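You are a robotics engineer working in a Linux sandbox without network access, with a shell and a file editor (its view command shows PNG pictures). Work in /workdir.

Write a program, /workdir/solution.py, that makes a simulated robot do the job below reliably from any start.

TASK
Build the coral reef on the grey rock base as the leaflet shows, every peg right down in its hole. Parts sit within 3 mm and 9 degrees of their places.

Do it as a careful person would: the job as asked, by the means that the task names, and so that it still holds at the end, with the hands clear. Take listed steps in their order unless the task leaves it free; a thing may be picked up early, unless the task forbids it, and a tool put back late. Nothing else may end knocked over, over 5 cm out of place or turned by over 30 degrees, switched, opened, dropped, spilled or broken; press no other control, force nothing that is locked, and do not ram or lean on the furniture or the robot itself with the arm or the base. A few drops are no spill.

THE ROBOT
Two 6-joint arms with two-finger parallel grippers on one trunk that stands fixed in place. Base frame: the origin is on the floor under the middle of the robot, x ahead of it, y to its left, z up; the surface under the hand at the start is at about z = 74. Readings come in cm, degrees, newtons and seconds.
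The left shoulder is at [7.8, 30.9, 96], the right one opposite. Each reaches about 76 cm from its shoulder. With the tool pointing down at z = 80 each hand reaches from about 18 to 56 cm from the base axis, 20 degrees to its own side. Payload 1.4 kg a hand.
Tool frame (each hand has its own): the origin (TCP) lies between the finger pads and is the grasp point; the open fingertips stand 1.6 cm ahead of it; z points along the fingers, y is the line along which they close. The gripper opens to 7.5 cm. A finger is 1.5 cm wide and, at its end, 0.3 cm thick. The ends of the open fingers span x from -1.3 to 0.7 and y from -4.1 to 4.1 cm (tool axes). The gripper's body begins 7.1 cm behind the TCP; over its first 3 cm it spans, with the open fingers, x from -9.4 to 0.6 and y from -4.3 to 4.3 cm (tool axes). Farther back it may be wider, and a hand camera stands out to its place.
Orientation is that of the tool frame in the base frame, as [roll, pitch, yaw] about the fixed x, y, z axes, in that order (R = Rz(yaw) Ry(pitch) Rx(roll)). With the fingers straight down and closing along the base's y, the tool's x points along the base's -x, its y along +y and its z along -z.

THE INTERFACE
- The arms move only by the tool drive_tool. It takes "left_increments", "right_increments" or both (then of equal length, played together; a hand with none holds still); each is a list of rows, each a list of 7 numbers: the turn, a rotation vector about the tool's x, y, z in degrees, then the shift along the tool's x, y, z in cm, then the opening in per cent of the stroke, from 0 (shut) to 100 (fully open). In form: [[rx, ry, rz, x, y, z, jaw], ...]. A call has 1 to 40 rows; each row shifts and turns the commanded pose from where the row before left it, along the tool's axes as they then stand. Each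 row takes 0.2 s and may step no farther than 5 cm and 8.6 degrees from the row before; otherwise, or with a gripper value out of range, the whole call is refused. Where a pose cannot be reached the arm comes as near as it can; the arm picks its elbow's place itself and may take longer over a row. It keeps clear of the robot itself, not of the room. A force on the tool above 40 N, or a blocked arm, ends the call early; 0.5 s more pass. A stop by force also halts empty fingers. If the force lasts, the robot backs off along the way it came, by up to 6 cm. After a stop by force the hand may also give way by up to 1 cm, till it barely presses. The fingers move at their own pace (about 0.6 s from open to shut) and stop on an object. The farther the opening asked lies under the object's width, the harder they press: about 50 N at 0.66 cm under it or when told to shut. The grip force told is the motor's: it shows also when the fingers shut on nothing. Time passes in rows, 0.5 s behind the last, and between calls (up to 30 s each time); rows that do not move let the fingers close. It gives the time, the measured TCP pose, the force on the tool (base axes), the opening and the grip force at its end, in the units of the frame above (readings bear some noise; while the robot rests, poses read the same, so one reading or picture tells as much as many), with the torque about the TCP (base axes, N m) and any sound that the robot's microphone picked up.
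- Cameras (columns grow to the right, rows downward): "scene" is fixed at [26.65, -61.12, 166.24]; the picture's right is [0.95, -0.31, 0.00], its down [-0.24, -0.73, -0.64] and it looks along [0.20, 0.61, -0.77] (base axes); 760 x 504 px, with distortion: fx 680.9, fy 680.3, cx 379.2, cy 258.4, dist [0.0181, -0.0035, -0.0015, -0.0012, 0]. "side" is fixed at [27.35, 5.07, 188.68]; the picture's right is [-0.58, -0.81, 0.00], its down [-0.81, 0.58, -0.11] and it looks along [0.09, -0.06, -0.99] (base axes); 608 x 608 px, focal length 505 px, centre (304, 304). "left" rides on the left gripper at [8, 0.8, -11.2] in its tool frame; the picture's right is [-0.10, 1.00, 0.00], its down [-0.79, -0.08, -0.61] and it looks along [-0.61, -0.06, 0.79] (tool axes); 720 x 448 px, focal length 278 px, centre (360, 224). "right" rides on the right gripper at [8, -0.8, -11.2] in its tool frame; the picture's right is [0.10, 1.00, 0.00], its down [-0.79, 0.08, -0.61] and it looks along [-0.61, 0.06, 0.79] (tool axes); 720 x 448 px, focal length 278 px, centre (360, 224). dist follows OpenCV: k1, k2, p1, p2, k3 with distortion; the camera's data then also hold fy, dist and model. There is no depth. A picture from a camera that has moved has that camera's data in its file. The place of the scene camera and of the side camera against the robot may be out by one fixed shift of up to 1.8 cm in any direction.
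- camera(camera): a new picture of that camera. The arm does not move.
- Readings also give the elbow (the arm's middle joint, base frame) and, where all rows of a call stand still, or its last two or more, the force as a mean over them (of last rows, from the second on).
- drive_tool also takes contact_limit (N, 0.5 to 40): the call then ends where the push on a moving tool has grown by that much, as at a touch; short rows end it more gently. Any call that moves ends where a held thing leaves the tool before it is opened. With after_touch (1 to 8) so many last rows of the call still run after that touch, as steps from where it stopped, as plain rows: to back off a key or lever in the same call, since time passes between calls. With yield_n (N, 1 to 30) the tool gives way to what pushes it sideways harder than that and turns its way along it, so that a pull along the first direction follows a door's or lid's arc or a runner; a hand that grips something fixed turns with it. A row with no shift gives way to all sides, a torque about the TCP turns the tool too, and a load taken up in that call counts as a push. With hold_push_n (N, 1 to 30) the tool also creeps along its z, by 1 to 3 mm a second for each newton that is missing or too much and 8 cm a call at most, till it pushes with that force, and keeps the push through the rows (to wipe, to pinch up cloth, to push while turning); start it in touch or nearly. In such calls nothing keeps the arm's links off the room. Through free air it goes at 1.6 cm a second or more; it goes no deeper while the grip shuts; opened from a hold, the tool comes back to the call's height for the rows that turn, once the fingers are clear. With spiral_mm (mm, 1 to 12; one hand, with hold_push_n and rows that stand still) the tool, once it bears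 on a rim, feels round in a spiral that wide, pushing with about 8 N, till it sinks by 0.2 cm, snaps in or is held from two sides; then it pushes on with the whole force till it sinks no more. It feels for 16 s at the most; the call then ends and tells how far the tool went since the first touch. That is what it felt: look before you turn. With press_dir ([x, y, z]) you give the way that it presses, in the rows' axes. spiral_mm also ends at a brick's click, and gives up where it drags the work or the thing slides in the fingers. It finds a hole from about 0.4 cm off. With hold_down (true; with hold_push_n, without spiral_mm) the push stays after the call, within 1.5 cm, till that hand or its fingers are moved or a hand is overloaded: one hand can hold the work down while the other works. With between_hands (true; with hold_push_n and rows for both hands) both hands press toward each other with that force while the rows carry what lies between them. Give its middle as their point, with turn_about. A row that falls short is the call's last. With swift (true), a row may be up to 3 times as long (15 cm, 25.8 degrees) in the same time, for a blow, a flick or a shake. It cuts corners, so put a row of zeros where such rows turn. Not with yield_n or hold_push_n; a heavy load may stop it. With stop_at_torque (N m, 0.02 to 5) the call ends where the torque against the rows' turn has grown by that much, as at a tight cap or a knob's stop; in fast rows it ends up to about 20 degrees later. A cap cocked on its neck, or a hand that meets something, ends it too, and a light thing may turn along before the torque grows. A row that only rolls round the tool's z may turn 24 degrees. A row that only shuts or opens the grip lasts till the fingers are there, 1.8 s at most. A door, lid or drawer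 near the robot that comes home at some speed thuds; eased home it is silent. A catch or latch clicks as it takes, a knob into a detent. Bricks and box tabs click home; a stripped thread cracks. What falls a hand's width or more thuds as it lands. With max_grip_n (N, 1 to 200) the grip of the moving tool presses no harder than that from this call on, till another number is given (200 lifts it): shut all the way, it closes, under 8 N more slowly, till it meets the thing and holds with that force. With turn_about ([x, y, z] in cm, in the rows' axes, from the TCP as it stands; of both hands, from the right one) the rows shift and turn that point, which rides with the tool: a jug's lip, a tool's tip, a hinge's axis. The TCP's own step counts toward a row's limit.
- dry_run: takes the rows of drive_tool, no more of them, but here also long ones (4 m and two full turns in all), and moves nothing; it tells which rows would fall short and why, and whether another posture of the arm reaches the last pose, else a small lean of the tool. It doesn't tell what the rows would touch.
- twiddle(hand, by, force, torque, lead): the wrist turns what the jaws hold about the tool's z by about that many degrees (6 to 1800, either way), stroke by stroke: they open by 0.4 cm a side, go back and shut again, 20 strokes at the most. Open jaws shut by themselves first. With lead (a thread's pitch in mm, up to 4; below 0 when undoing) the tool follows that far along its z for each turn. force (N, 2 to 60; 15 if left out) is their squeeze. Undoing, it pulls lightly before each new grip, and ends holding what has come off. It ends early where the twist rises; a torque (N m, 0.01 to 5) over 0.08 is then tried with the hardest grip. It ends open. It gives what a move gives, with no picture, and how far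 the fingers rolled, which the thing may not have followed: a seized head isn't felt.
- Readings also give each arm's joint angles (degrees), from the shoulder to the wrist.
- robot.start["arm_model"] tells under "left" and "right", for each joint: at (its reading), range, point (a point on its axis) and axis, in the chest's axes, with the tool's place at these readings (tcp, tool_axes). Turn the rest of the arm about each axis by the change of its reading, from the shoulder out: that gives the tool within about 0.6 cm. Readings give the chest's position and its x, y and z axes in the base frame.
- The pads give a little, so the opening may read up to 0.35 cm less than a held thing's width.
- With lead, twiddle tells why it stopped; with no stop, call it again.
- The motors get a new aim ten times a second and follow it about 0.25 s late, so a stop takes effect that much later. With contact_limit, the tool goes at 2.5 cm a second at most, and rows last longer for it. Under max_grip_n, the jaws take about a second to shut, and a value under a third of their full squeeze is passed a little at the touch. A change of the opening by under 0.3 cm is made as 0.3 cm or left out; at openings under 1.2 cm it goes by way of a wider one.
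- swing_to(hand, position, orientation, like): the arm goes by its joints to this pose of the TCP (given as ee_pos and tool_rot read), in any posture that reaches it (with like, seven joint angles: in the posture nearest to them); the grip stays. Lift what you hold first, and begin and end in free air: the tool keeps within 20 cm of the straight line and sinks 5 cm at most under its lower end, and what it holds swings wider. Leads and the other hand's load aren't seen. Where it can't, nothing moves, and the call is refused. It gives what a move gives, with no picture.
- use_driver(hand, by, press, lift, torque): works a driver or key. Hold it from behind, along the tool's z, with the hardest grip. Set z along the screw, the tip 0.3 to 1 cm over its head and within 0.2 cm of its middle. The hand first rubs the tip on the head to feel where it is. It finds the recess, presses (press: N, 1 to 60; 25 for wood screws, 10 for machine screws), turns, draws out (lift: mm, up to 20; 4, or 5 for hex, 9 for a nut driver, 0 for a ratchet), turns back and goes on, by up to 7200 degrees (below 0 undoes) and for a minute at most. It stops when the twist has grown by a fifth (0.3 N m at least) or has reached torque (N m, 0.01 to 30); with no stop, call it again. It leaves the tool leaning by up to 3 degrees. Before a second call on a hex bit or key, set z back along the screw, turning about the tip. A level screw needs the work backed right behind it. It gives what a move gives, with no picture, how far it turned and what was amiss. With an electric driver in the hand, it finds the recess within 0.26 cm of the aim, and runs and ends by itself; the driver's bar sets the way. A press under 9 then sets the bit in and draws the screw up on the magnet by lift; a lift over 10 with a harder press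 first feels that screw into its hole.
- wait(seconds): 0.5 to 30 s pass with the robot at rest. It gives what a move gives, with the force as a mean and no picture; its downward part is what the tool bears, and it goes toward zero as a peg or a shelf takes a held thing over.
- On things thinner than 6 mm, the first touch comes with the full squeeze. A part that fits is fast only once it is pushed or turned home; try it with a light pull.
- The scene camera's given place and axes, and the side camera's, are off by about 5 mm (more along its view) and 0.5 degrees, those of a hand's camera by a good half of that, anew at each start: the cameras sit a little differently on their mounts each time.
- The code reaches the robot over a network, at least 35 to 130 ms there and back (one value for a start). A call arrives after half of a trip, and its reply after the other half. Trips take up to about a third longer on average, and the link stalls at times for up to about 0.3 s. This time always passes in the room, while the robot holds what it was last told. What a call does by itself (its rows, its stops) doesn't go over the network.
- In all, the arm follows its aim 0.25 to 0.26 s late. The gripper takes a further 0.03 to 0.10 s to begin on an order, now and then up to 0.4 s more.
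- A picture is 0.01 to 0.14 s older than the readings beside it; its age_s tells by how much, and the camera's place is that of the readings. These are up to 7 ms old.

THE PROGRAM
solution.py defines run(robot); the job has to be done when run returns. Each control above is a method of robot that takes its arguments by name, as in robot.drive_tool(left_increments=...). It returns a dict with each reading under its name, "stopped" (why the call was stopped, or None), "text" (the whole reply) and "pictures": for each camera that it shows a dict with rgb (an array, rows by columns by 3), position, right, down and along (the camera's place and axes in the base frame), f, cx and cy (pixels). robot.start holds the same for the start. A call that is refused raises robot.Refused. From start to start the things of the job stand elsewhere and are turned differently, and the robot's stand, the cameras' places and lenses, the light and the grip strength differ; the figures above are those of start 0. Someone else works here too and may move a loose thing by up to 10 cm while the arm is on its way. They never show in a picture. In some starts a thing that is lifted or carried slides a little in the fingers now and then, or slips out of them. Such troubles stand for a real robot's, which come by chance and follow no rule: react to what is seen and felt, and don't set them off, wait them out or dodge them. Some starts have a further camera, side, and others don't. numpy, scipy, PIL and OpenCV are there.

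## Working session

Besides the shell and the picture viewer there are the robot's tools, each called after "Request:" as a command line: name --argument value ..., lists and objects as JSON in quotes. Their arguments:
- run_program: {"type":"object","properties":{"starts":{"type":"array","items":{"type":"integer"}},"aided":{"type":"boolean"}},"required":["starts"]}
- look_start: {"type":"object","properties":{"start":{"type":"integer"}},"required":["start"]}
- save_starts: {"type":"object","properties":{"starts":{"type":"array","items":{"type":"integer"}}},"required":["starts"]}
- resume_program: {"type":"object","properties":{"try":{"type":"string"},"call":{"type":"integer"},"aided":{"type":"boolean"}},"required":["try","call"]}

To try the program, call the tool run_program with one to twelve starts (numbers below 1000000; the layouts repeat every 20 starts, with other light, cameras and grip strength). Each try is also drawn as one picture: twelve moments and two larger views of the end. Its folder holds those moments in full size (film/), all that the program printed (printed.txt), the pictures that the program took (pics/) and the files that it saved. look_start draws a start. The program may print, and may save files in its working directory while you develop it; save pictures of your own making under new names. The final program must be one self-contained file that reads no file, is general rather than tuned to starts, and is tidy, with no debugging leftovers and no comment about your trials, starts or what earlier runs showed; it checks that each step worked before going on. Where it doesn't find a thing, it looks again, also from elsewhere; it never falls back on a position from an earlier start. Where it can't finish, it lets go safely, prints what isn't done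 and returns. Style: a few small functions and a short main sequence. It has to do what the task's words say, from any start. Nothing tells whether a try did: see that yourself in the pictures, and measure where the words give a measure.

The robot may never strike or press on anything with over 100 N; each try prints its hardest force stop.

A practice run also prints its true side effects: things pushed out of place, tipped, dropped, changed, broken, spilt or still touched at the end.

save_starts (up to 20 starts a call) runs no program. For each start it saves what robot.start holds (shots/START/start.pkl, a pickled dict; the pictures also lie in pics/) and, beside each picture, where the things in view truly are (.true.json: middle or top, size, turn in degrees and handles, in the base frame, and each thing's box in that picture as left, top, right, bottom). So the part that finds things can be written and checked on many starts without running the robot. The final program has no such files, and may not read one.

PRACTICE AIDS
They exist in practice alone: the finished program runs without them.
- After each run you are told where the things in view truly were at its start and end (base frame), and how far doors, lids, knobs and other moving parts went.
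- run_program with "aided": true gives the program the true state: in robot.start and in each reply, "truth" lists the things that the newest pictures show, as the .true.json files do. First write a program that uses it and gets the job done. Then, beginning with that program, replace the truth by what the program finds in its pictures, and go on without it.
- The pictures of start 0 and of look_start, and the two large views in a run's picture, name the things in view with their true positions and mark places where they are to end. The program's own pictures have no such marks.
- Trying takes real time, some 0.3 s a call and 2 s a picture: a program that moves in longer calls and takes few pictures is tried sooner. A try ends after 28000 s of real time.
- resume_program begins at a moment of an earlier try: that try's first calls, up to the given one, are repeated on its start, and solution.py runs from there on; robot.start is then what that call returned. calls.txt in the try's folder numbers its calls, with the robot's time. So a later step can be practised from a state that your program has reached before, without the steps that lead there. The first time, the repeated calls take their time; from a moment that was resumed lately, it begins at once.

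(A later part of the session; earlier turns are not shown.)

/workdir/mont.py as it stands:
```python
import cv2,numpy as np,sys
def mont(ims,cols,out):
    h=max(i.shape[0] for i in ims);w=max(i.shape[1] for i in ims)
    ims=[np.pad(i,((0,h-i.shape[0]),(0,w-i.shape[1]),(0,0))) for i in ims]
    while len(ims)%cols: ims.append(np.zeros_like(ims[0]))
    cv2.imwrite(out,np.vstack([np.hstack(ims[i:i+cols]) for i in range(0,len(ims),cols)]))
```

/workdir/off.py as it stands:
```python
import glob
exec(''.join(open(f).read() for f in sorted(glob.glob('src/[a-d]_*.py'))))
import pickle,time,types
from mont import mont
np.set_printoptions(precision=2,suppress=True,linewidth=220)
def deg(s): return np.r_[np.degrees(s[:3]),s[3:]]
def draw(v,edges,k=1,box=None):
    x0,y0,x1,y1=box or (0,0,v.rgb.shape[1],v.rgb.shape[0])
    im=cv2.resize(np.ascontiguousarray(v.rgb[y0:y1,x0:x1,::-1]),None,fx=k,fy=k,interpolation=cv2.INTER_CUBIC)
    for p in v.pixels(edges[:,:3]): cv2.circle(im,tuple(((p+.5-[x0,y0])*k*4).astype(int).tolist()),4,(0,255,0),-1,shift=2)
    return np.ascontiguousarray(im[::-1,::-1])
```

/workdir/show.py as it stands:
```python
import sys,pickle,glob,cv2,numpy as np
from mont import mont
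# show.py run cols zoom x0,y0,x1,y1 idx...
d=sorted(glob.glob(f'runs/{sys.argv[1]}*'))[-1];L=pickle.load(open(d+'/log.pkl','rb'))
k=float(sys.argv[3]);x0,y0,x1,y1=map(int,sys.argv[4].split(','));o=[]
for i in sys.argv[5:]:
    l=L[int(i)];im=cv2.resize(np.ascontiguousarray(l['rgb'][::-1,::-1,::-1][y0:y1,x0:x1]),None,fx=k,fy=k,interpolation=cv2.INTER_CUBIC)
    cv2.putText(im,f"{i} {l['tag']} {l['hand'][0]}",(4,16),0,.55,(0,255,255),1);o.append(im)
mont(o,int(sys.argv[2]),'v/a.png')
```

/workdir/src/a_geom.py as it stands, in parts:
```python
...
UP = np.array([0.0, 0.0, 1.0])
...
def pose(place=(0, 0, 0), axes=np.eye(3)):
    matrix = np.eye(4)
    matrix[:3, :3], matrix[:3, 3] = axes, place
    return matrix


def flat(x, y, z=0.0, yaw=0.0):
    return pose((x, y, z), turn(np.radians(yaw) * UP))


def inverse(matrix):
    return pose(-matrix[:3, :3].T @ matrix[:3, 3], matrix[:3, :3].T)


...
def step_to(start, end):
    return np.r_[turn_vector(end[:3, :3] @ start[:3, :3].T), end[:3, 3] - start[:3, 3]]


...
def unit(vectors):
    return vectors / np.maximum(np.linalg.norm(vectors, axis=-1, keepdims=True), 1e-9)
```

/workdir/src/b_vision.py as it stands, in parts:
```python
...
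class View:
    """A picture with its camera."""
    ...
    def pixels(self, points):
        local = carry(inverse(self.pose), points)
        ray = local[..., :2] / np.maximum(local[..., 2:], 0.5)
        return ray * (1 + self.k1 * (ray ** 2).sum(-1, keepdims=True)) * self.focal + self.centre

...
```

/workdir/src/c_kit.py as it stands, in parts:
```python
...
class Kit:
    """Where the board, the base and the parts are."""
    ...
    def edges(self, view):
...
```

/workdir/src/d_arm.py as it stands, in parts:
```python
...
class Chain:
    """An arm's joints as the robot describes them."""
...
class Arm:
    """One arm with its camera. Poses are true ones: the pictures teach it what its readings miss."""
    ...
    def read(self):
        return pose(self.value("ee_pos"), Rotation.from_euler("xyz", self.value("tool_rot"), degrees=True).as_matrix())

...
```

View /workdir/v/a.png

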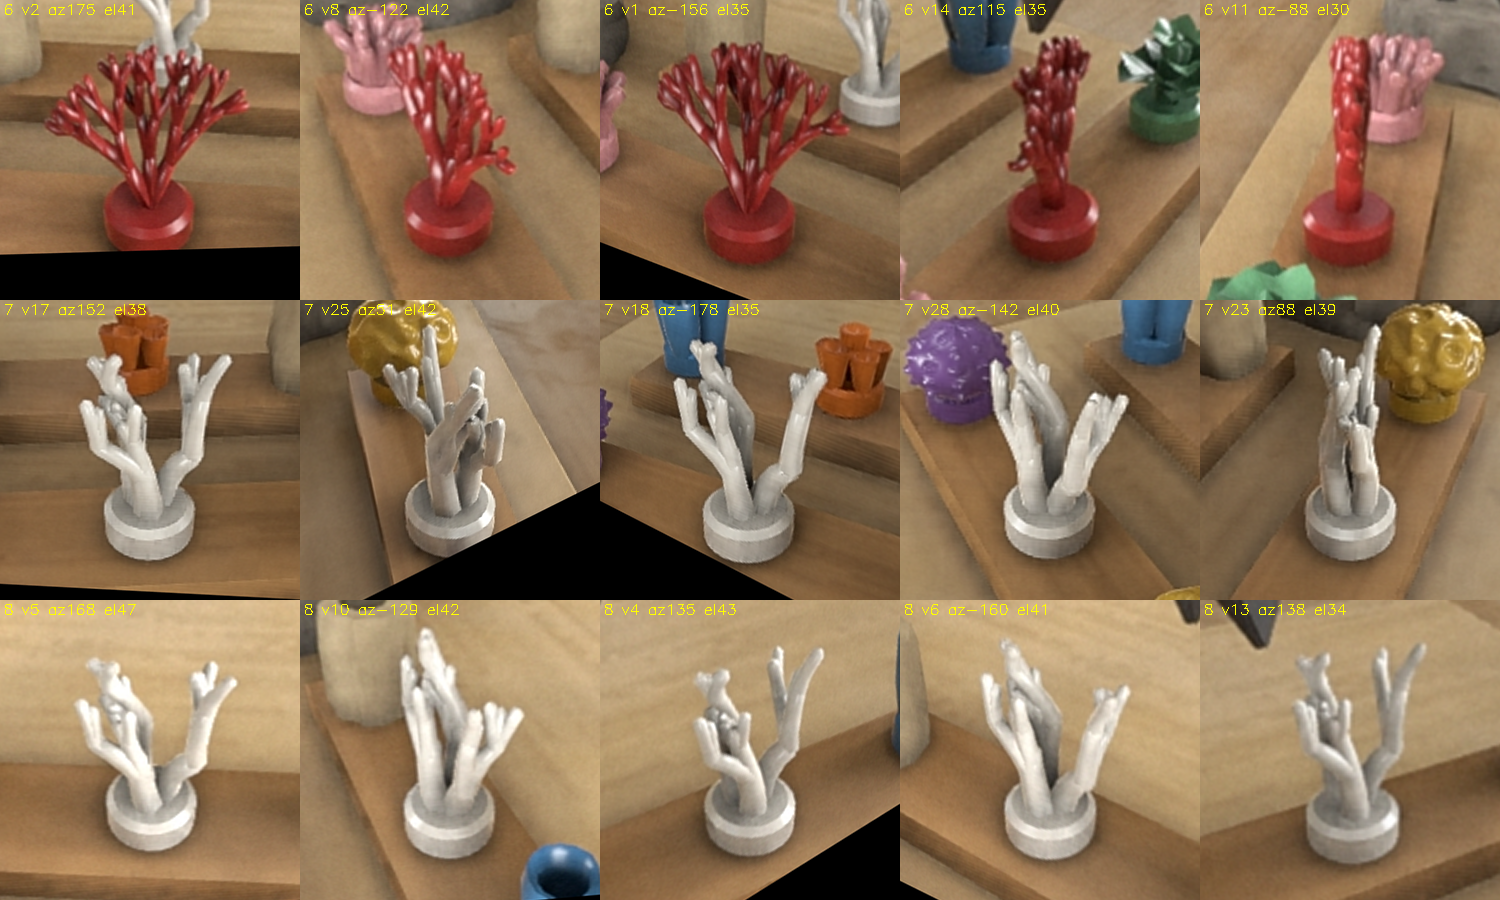

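View /workdir/v/b.png

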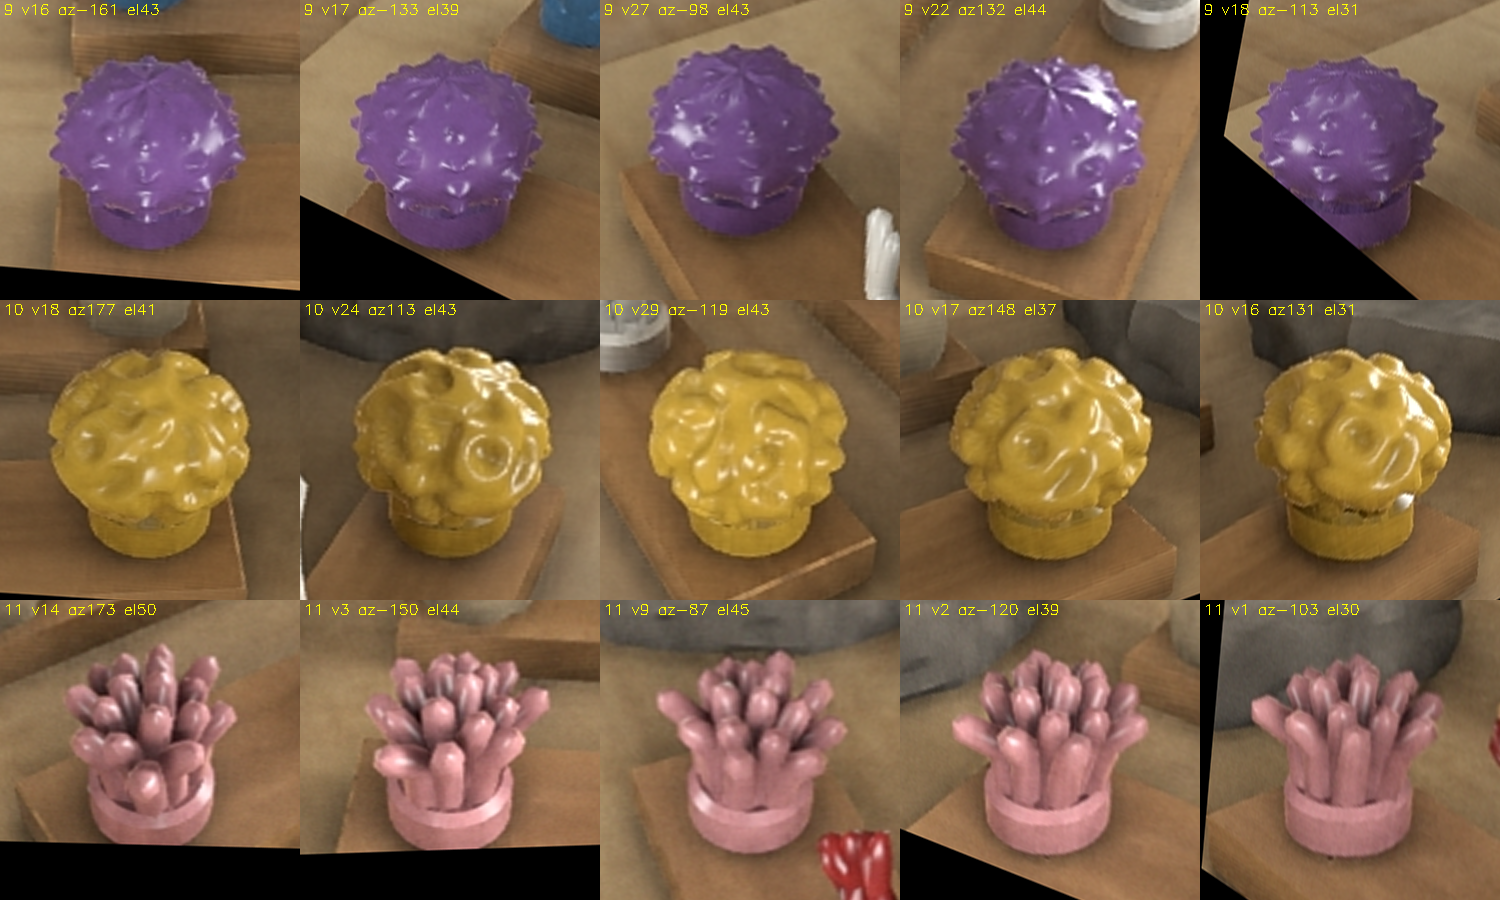

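View /workdir/v/c.png

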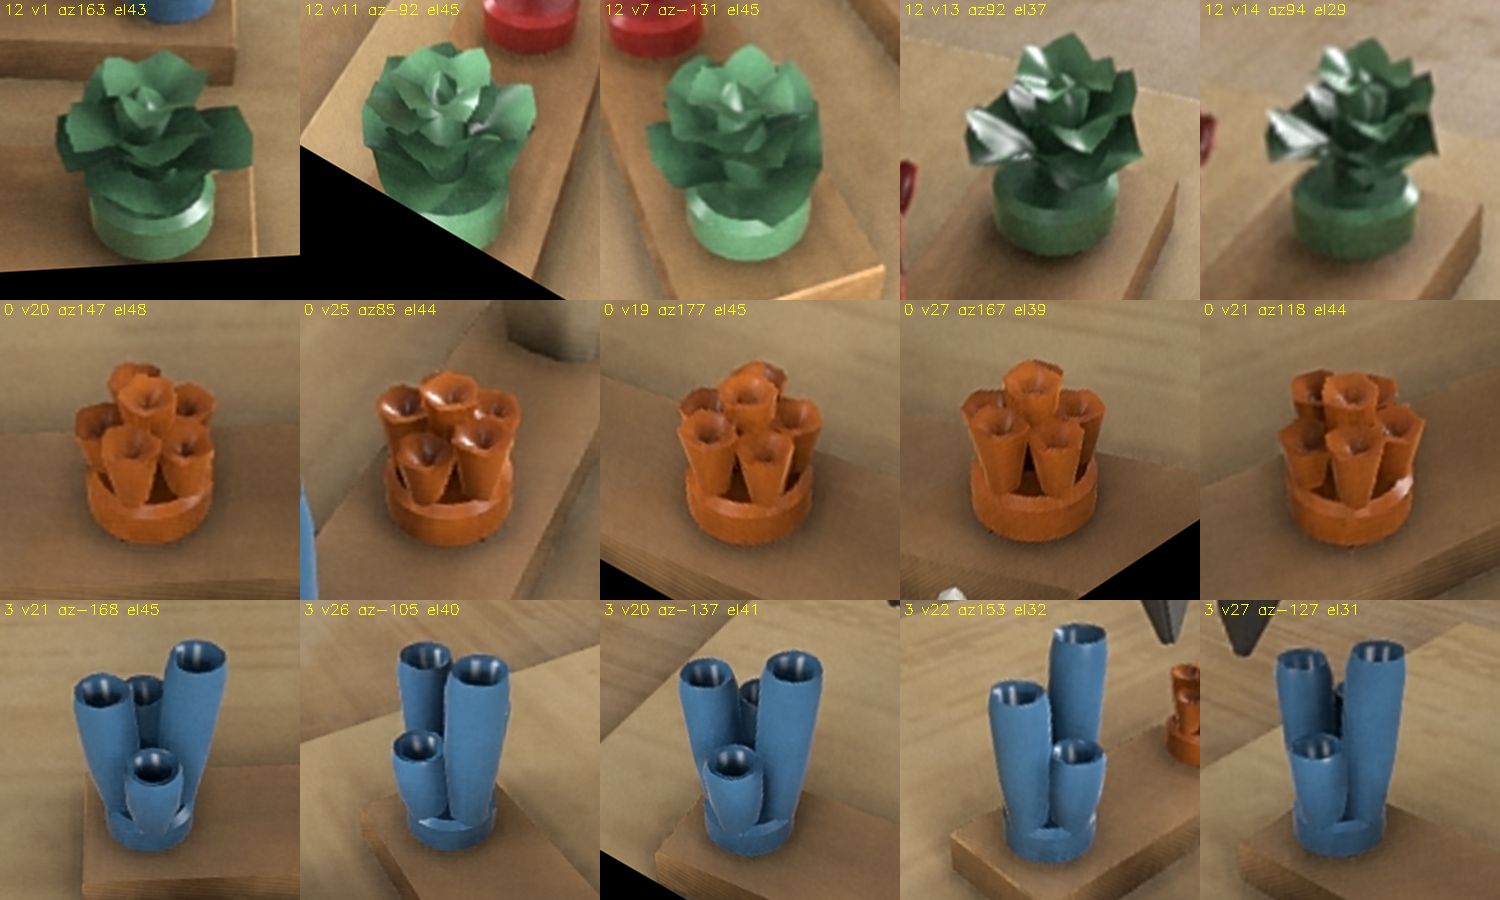

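```bash
cd /workdir && python3 show.py 007 2 1 0,0,720,448 30 31 32 33; python3 - <<'EOF'
exec(open('off.py').read())
L=pickle.load(open('runs/007_start13/log.pkl','rb'))
for l in L[29:]:
    print(np.degrees(l['q']),deg(step_to(l['read'],l['aim'])),deg(step_to(l['read'],l['tool'])),l['force'])
st=pickle.load(open('shots/13/start.pkl','rb'))
for h in('left','right'):
    c=Chain(st,h);print(np.degrees(c.limits).T,c.points,c.axes,c.tool,np.degrees(c.rest),sep='\n')
EOF
```

```text
[  2.7  21.9 108.1  32.1 122.7  63.2] [-0.18 -0.    0.23  0.15 -0.25  0.07] [-0.45  2.97 -0.55 -0.17 -0.17 -0.47] [-0.2, 0.6, -1.1]
[  4.2  26.   89.6  27.   81.9 -12.8] [-0.28  0.3  -0.14  0.03  0.08 -0.08] [ 0.26  2.98 -0.6  -0.12  0.04 -0.75] [0.5, -0.4, 0.1]
[16.3 56.3 52.9 32.3 88.3 -2.8] [-0.02  0.59  0.22 -0.06 -0.04 -0.07] [ 0.98  3.15 -0.42 -0.08  0.49 -0.84] [-2.6, 0.6, 0.5]
[ 11.1  64.2  34.3  51.6  66.8 -38. ] [-0.12  0.03  0.14  0.2   0.15  0.14] [ 1.14  4.37 -0.36 -0.7   0.34 -1.5 ] [-2.6, 0.1, -0.3]
[ 10.5  59.8  45.   45.9  60.8 -67.4] [-0.4  -0.51 -0.    0.25  0.19  0.48] [ 0.78  2.9  -0.23 -0.16  0.28 -0.88] [4.1, -0.5, 1.2]
[[-148.  -88.    2.  -88.    2. -118.]
 [ 173.  118.  175.   88.  178.  118.]]
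[[  6.01  29.98  91.9 ]
 [  7.76  30.95  95.99]
 [  9.9   32.15 122.28]
 [ 31.93  44.42 121.56]
 [ 35.36  46.34 114.16]
 [ 31.89  44.45 110.63]]
[[ 0.    0.   -1.  ]
 [-0.49  0.87  0.  ]
 [-0.49  0.87  0.  ]
 [-0.49  0.87  0.  ]
 [ 0.87  0.49 -0.  ]
 [ 0.01 -0.01  1.  ]]
[[-1.   -0.   -0.01 27.4 ]
 [-0.    1.    0.01 44.54]
 [ 0.01  0.01 -1.   97.56]
 [ 0.    0.    0.    1.  ]]
[-29.13   5.34 100.04  74.74  90.57 -29.08]
[[-148.  -88.    2.  -88.    2. -118.]
 [ 173.  118.  175.   88.  178.  118.]]
[[  6.01 -30.02  91.9 ]
 [  7.81 -29.14  95.99]
 [ 10.77 -27.69 122.18]
 [ 33.3  -16.66 124.86]
 [ 36.88 -14.92 117.48]
 [ 33.33 -16.63 113.93]]
[[ 0.    0.    1.  ]
 [-0.44  0.9   0.  ]
 [-0.44  0.9   0.  ]
 [-0.44  0.9   0.  ]
 [-0.9  -0.44 -0.  ]
 [ 0.    0.01 -1.  ]]
[[ -1.    -0.     0.    28.94]
 [ -0.     1.     0.01 -16.54]
 [ -0.     0.01  -1.   100.83]
 [  0.     0.     0.     1.  ]]
[26.07  7.19 90.46 82.13 89.63 25.9 ]
```

View /workdir/v/a.png

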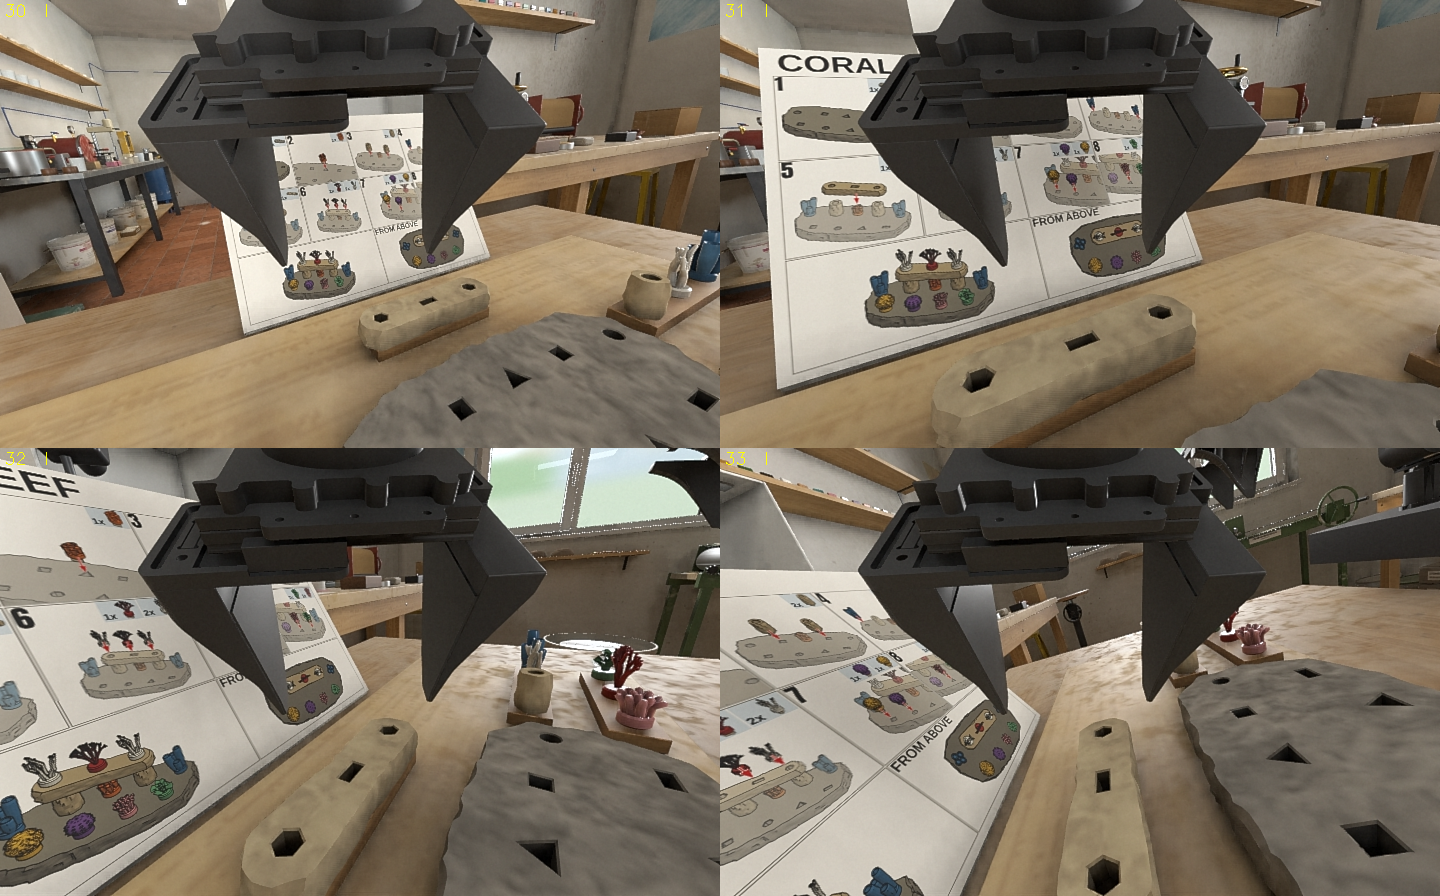

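```bash
cd /workdir && python3 - <<'EOF'
exec(open('off.py').read())
import json
L=pickle.load(open('runs/007_start13/log.pkl','rb'))
fs=[f for f in sorted(glob.glob('runs/007_start13/pics/*.json')) if not f.split('/')[-1].startswith('000') and 'true' not in f]
print(len(fs),len(L));print(open(fs[0]).read())
st=pickle.load(open('shots/13/start.pkl','rb'))
class R:start=st
M={h:Arm(R,h).mount for h in('left','right')}
for i,(f,l) in enumerate(zip(fs,L)):
    j=json.load(open(f));P=pose(j['position'],Rotation.from_matrix(np.array([j['right'],j['down'],j['along']]).T).as_matrix())
    print(i,deg(step_to(l['read'],P@inverse(M[l['hand']]))),j.get('age_s'))
EOF
tail -12 runs/007_start13/calls.txt | cut -c1-250
```

```text
34 34
{"position": [36.91, -20.66, 98.64], "right": [-0.5688, 0.8212, -0.0459], "down": [0.354, 0.2948, 0.8875], "along": [0.7423, 0.4886, -0.4585], "f": 277.8, "cx": 360.0, "cy": 224.0, "age_s": 0.022}
0 [-0.05  0.08  0.05  0.01 -0.06 -0.05] 0.022
1 [-0.03 -0.02 -0.02  0.01  0.01 -0.09] 0.027
2 [-0.04 -0.02 -0.02 -0.03  0.01 -0.03] 0.044
3 [-0.02  0.02  0.04 -0.02  0.03 -0.04] 0.042
4 [-0.12  0.07 -0.04 -0.01  0.    0.03] 0.029
5 [-0.04  0.07 -0.06 -0.   -0.05 -0.02] 0.037
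6 [-0.01  0.04 -0.03 -0.01 -0.01 -0.06] 0.034
7 [-0.09 -0.02 -0.09  0.08 -0.04 -0.04] 0.039
8 [-0.05 -0.04  0.02  0.07 -0.03 -0.03] 0.017
9 [-0.09  0.02 -0.    0.08 -0.01 -0.03] 0.018
10 [-0.04 -0.03 -0.02  0.06 -0.05 -0.06] 0.028
11 [-0.09  0.01  0.01  0.05 -0.09 -0.04] 0.039
12 [-0.03  0.01  0.   -0.01  0.05 -0.02] 0.038
13 [ 0.05  0.06  0.06 -0.04  0.08 -0.04] 0.039
14 [-0.07  0.07  0.01 -0.02  0.02 -0.06] 0.017
15 [-0.01 -0.11 -0.01  0.09 -0.01  0.05] 0.046
16 [-0.11  0.05  0.02  0.01  0.02  0.06] 0.042
17 [-0.05  0.02  0.01  0.   -0.02  0.04] 0.039
18 [-0.11  0.06 -0.01  0.03 -0.01  0.03] 0.05
19 [-0.02  0.08 -0.01  0.02 -0.01  0.05] 0.051
20 [-0.02  0.04  0.09  0.05  0.06  0.03] 0.049
21 [-0.07 -0.02  0.1   0.03  0.06  0.03] 0.036
22 [ 0.   -0.04  0.    0.06 -0.02  0.05] 0.041
23 [ 0.03  0.06  0.04  0.06 -0.03  0.03] 0.052
24 [ 0.04  0.01  0.07  0.08 -0.01  0.05] 0.03
25 [ 0.01 -0.    0.07  0.05 -0.01  0.04] 0.04
26 [-0.04 -0.08  0.06 -0.03  0.01  0.03] 0.036
27 [-0.09  0.    0.09 -0.03  0.    0.03] 0.037
28 [-0.15 -0.08 -0.08  0.02 -0.01  0.02] 0.048
29 [-0.09 -0.06 -0.01 -0.02 -0.01  0.02] 0.025
30 [-0.11 -0.02 -0.11  0.05  0.01  0.05] 0.027
31 [-0.02 -0.01  0.03  0.03  0.    0.03] 0.022
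32 [ 0.06  0.29  0.08 -0.08 -0.02 -0.08] 0.03
33 [ 0.08  0.05  0.07  0.04 -0.02  0.02] 0.05
58 52.4 s drive_tool
59 52.4 s camera
60 53.6 s drive_tool
61 53.7 s camera
62 56.9 s drive_tool
63 56.9 s camera
64 58.8 s drive_tool
65 58.8 s camera
66 60.6 s drive_tool
67 60.6 s camera
68 62.3 s drive_tool
69 62.3 s camera
```

```bash
cd /workdir && cat >> off.py <<'EOF'
def load(run):
    d=sorted(glob.glob(f'runs/{run}*'))[-1];return pickle.load(open(d+'/log.pkl','rb'))
def mkview(l):
    if 'view' in l: pic=l['view']
    else: pic=pickle.load(open('shots/13/start.pkl','rb'))['pictures'][l['hand']]
    v=View({**pic,'rgb':l['rgb']});v.pose=l['pose'].copy();v.clear=l['clear'];return v
def crop(v,P,half=4.5,n=300):
    eye=v.pose[:3,3];z=unit(P-eye);x=unit(np.cross(z,UP));y=np.cross(z,x)
    g=np.linspace(-half,half,n);pts=P+g[None,:,None]*x+g[:,None,None]*y
    return cv2.remap(v.rgb[:,:,::-1].copy(),v.pixels(pts).astype(np.float32),None,cv2.INTER_CUBIC)
EOF
python3 - <<'EOF'
exec(open('off.py').read())
L=load('007');kit=Kit(flat(50.8,13))
o=[]
for i in (32,33):
    v=mkview(L[i]);o.append(draw(v,kit.edges(v),2,(0,0,720,230)))
mont(o,1,'v/a.png')
EOF
```

```text
(no output)
```

View /workdir/v/a.png

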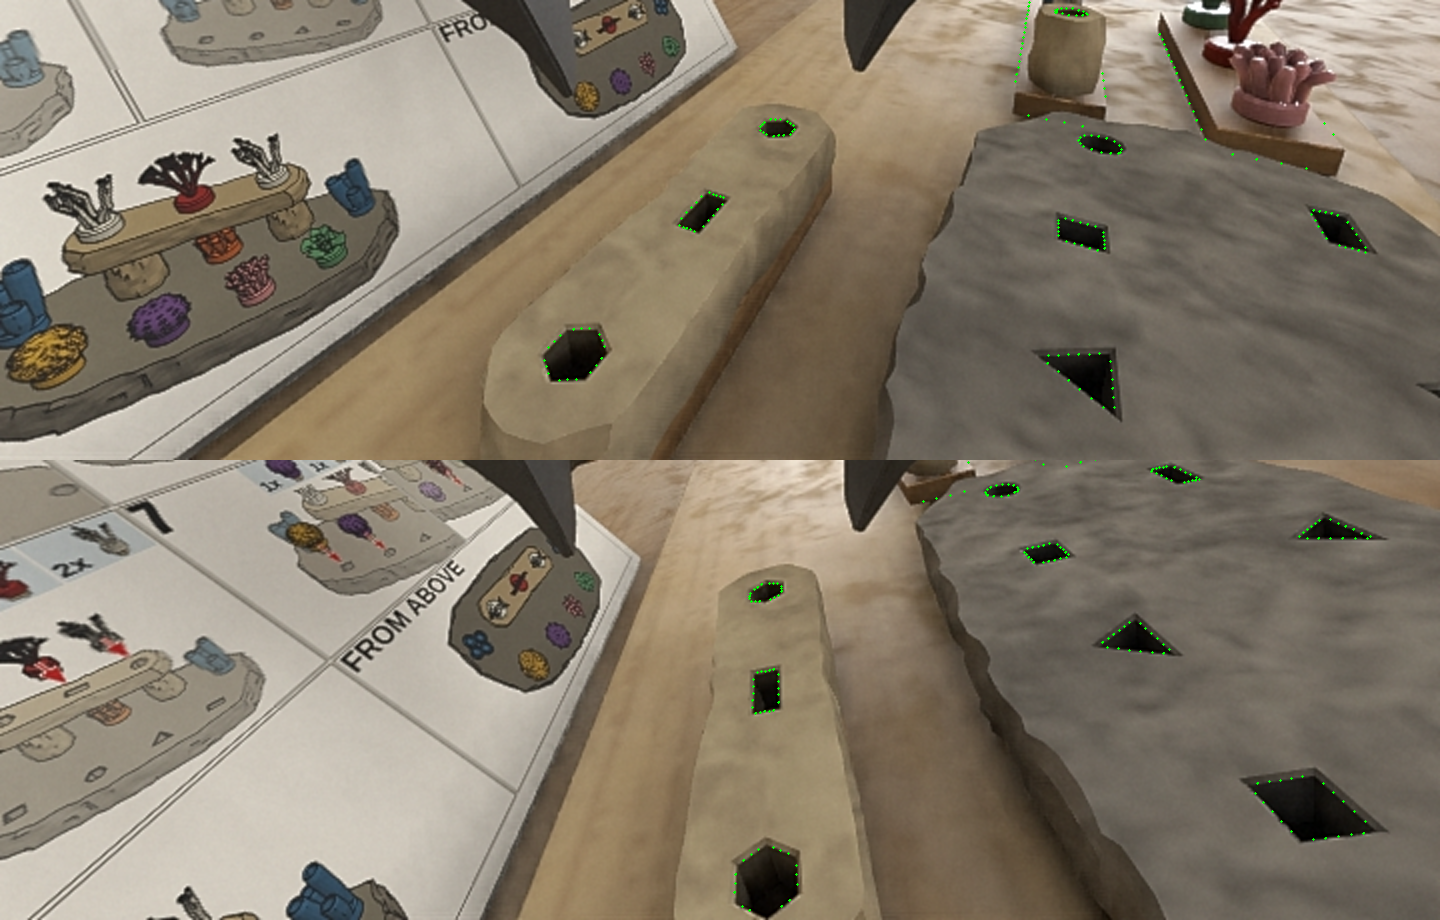

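```bash
cd /workdir && python3 show.py 006 4 3 290,140,410,290 5 6 7 8 19 20 21 22 33 34 35 36
```

```text
(no output)
```

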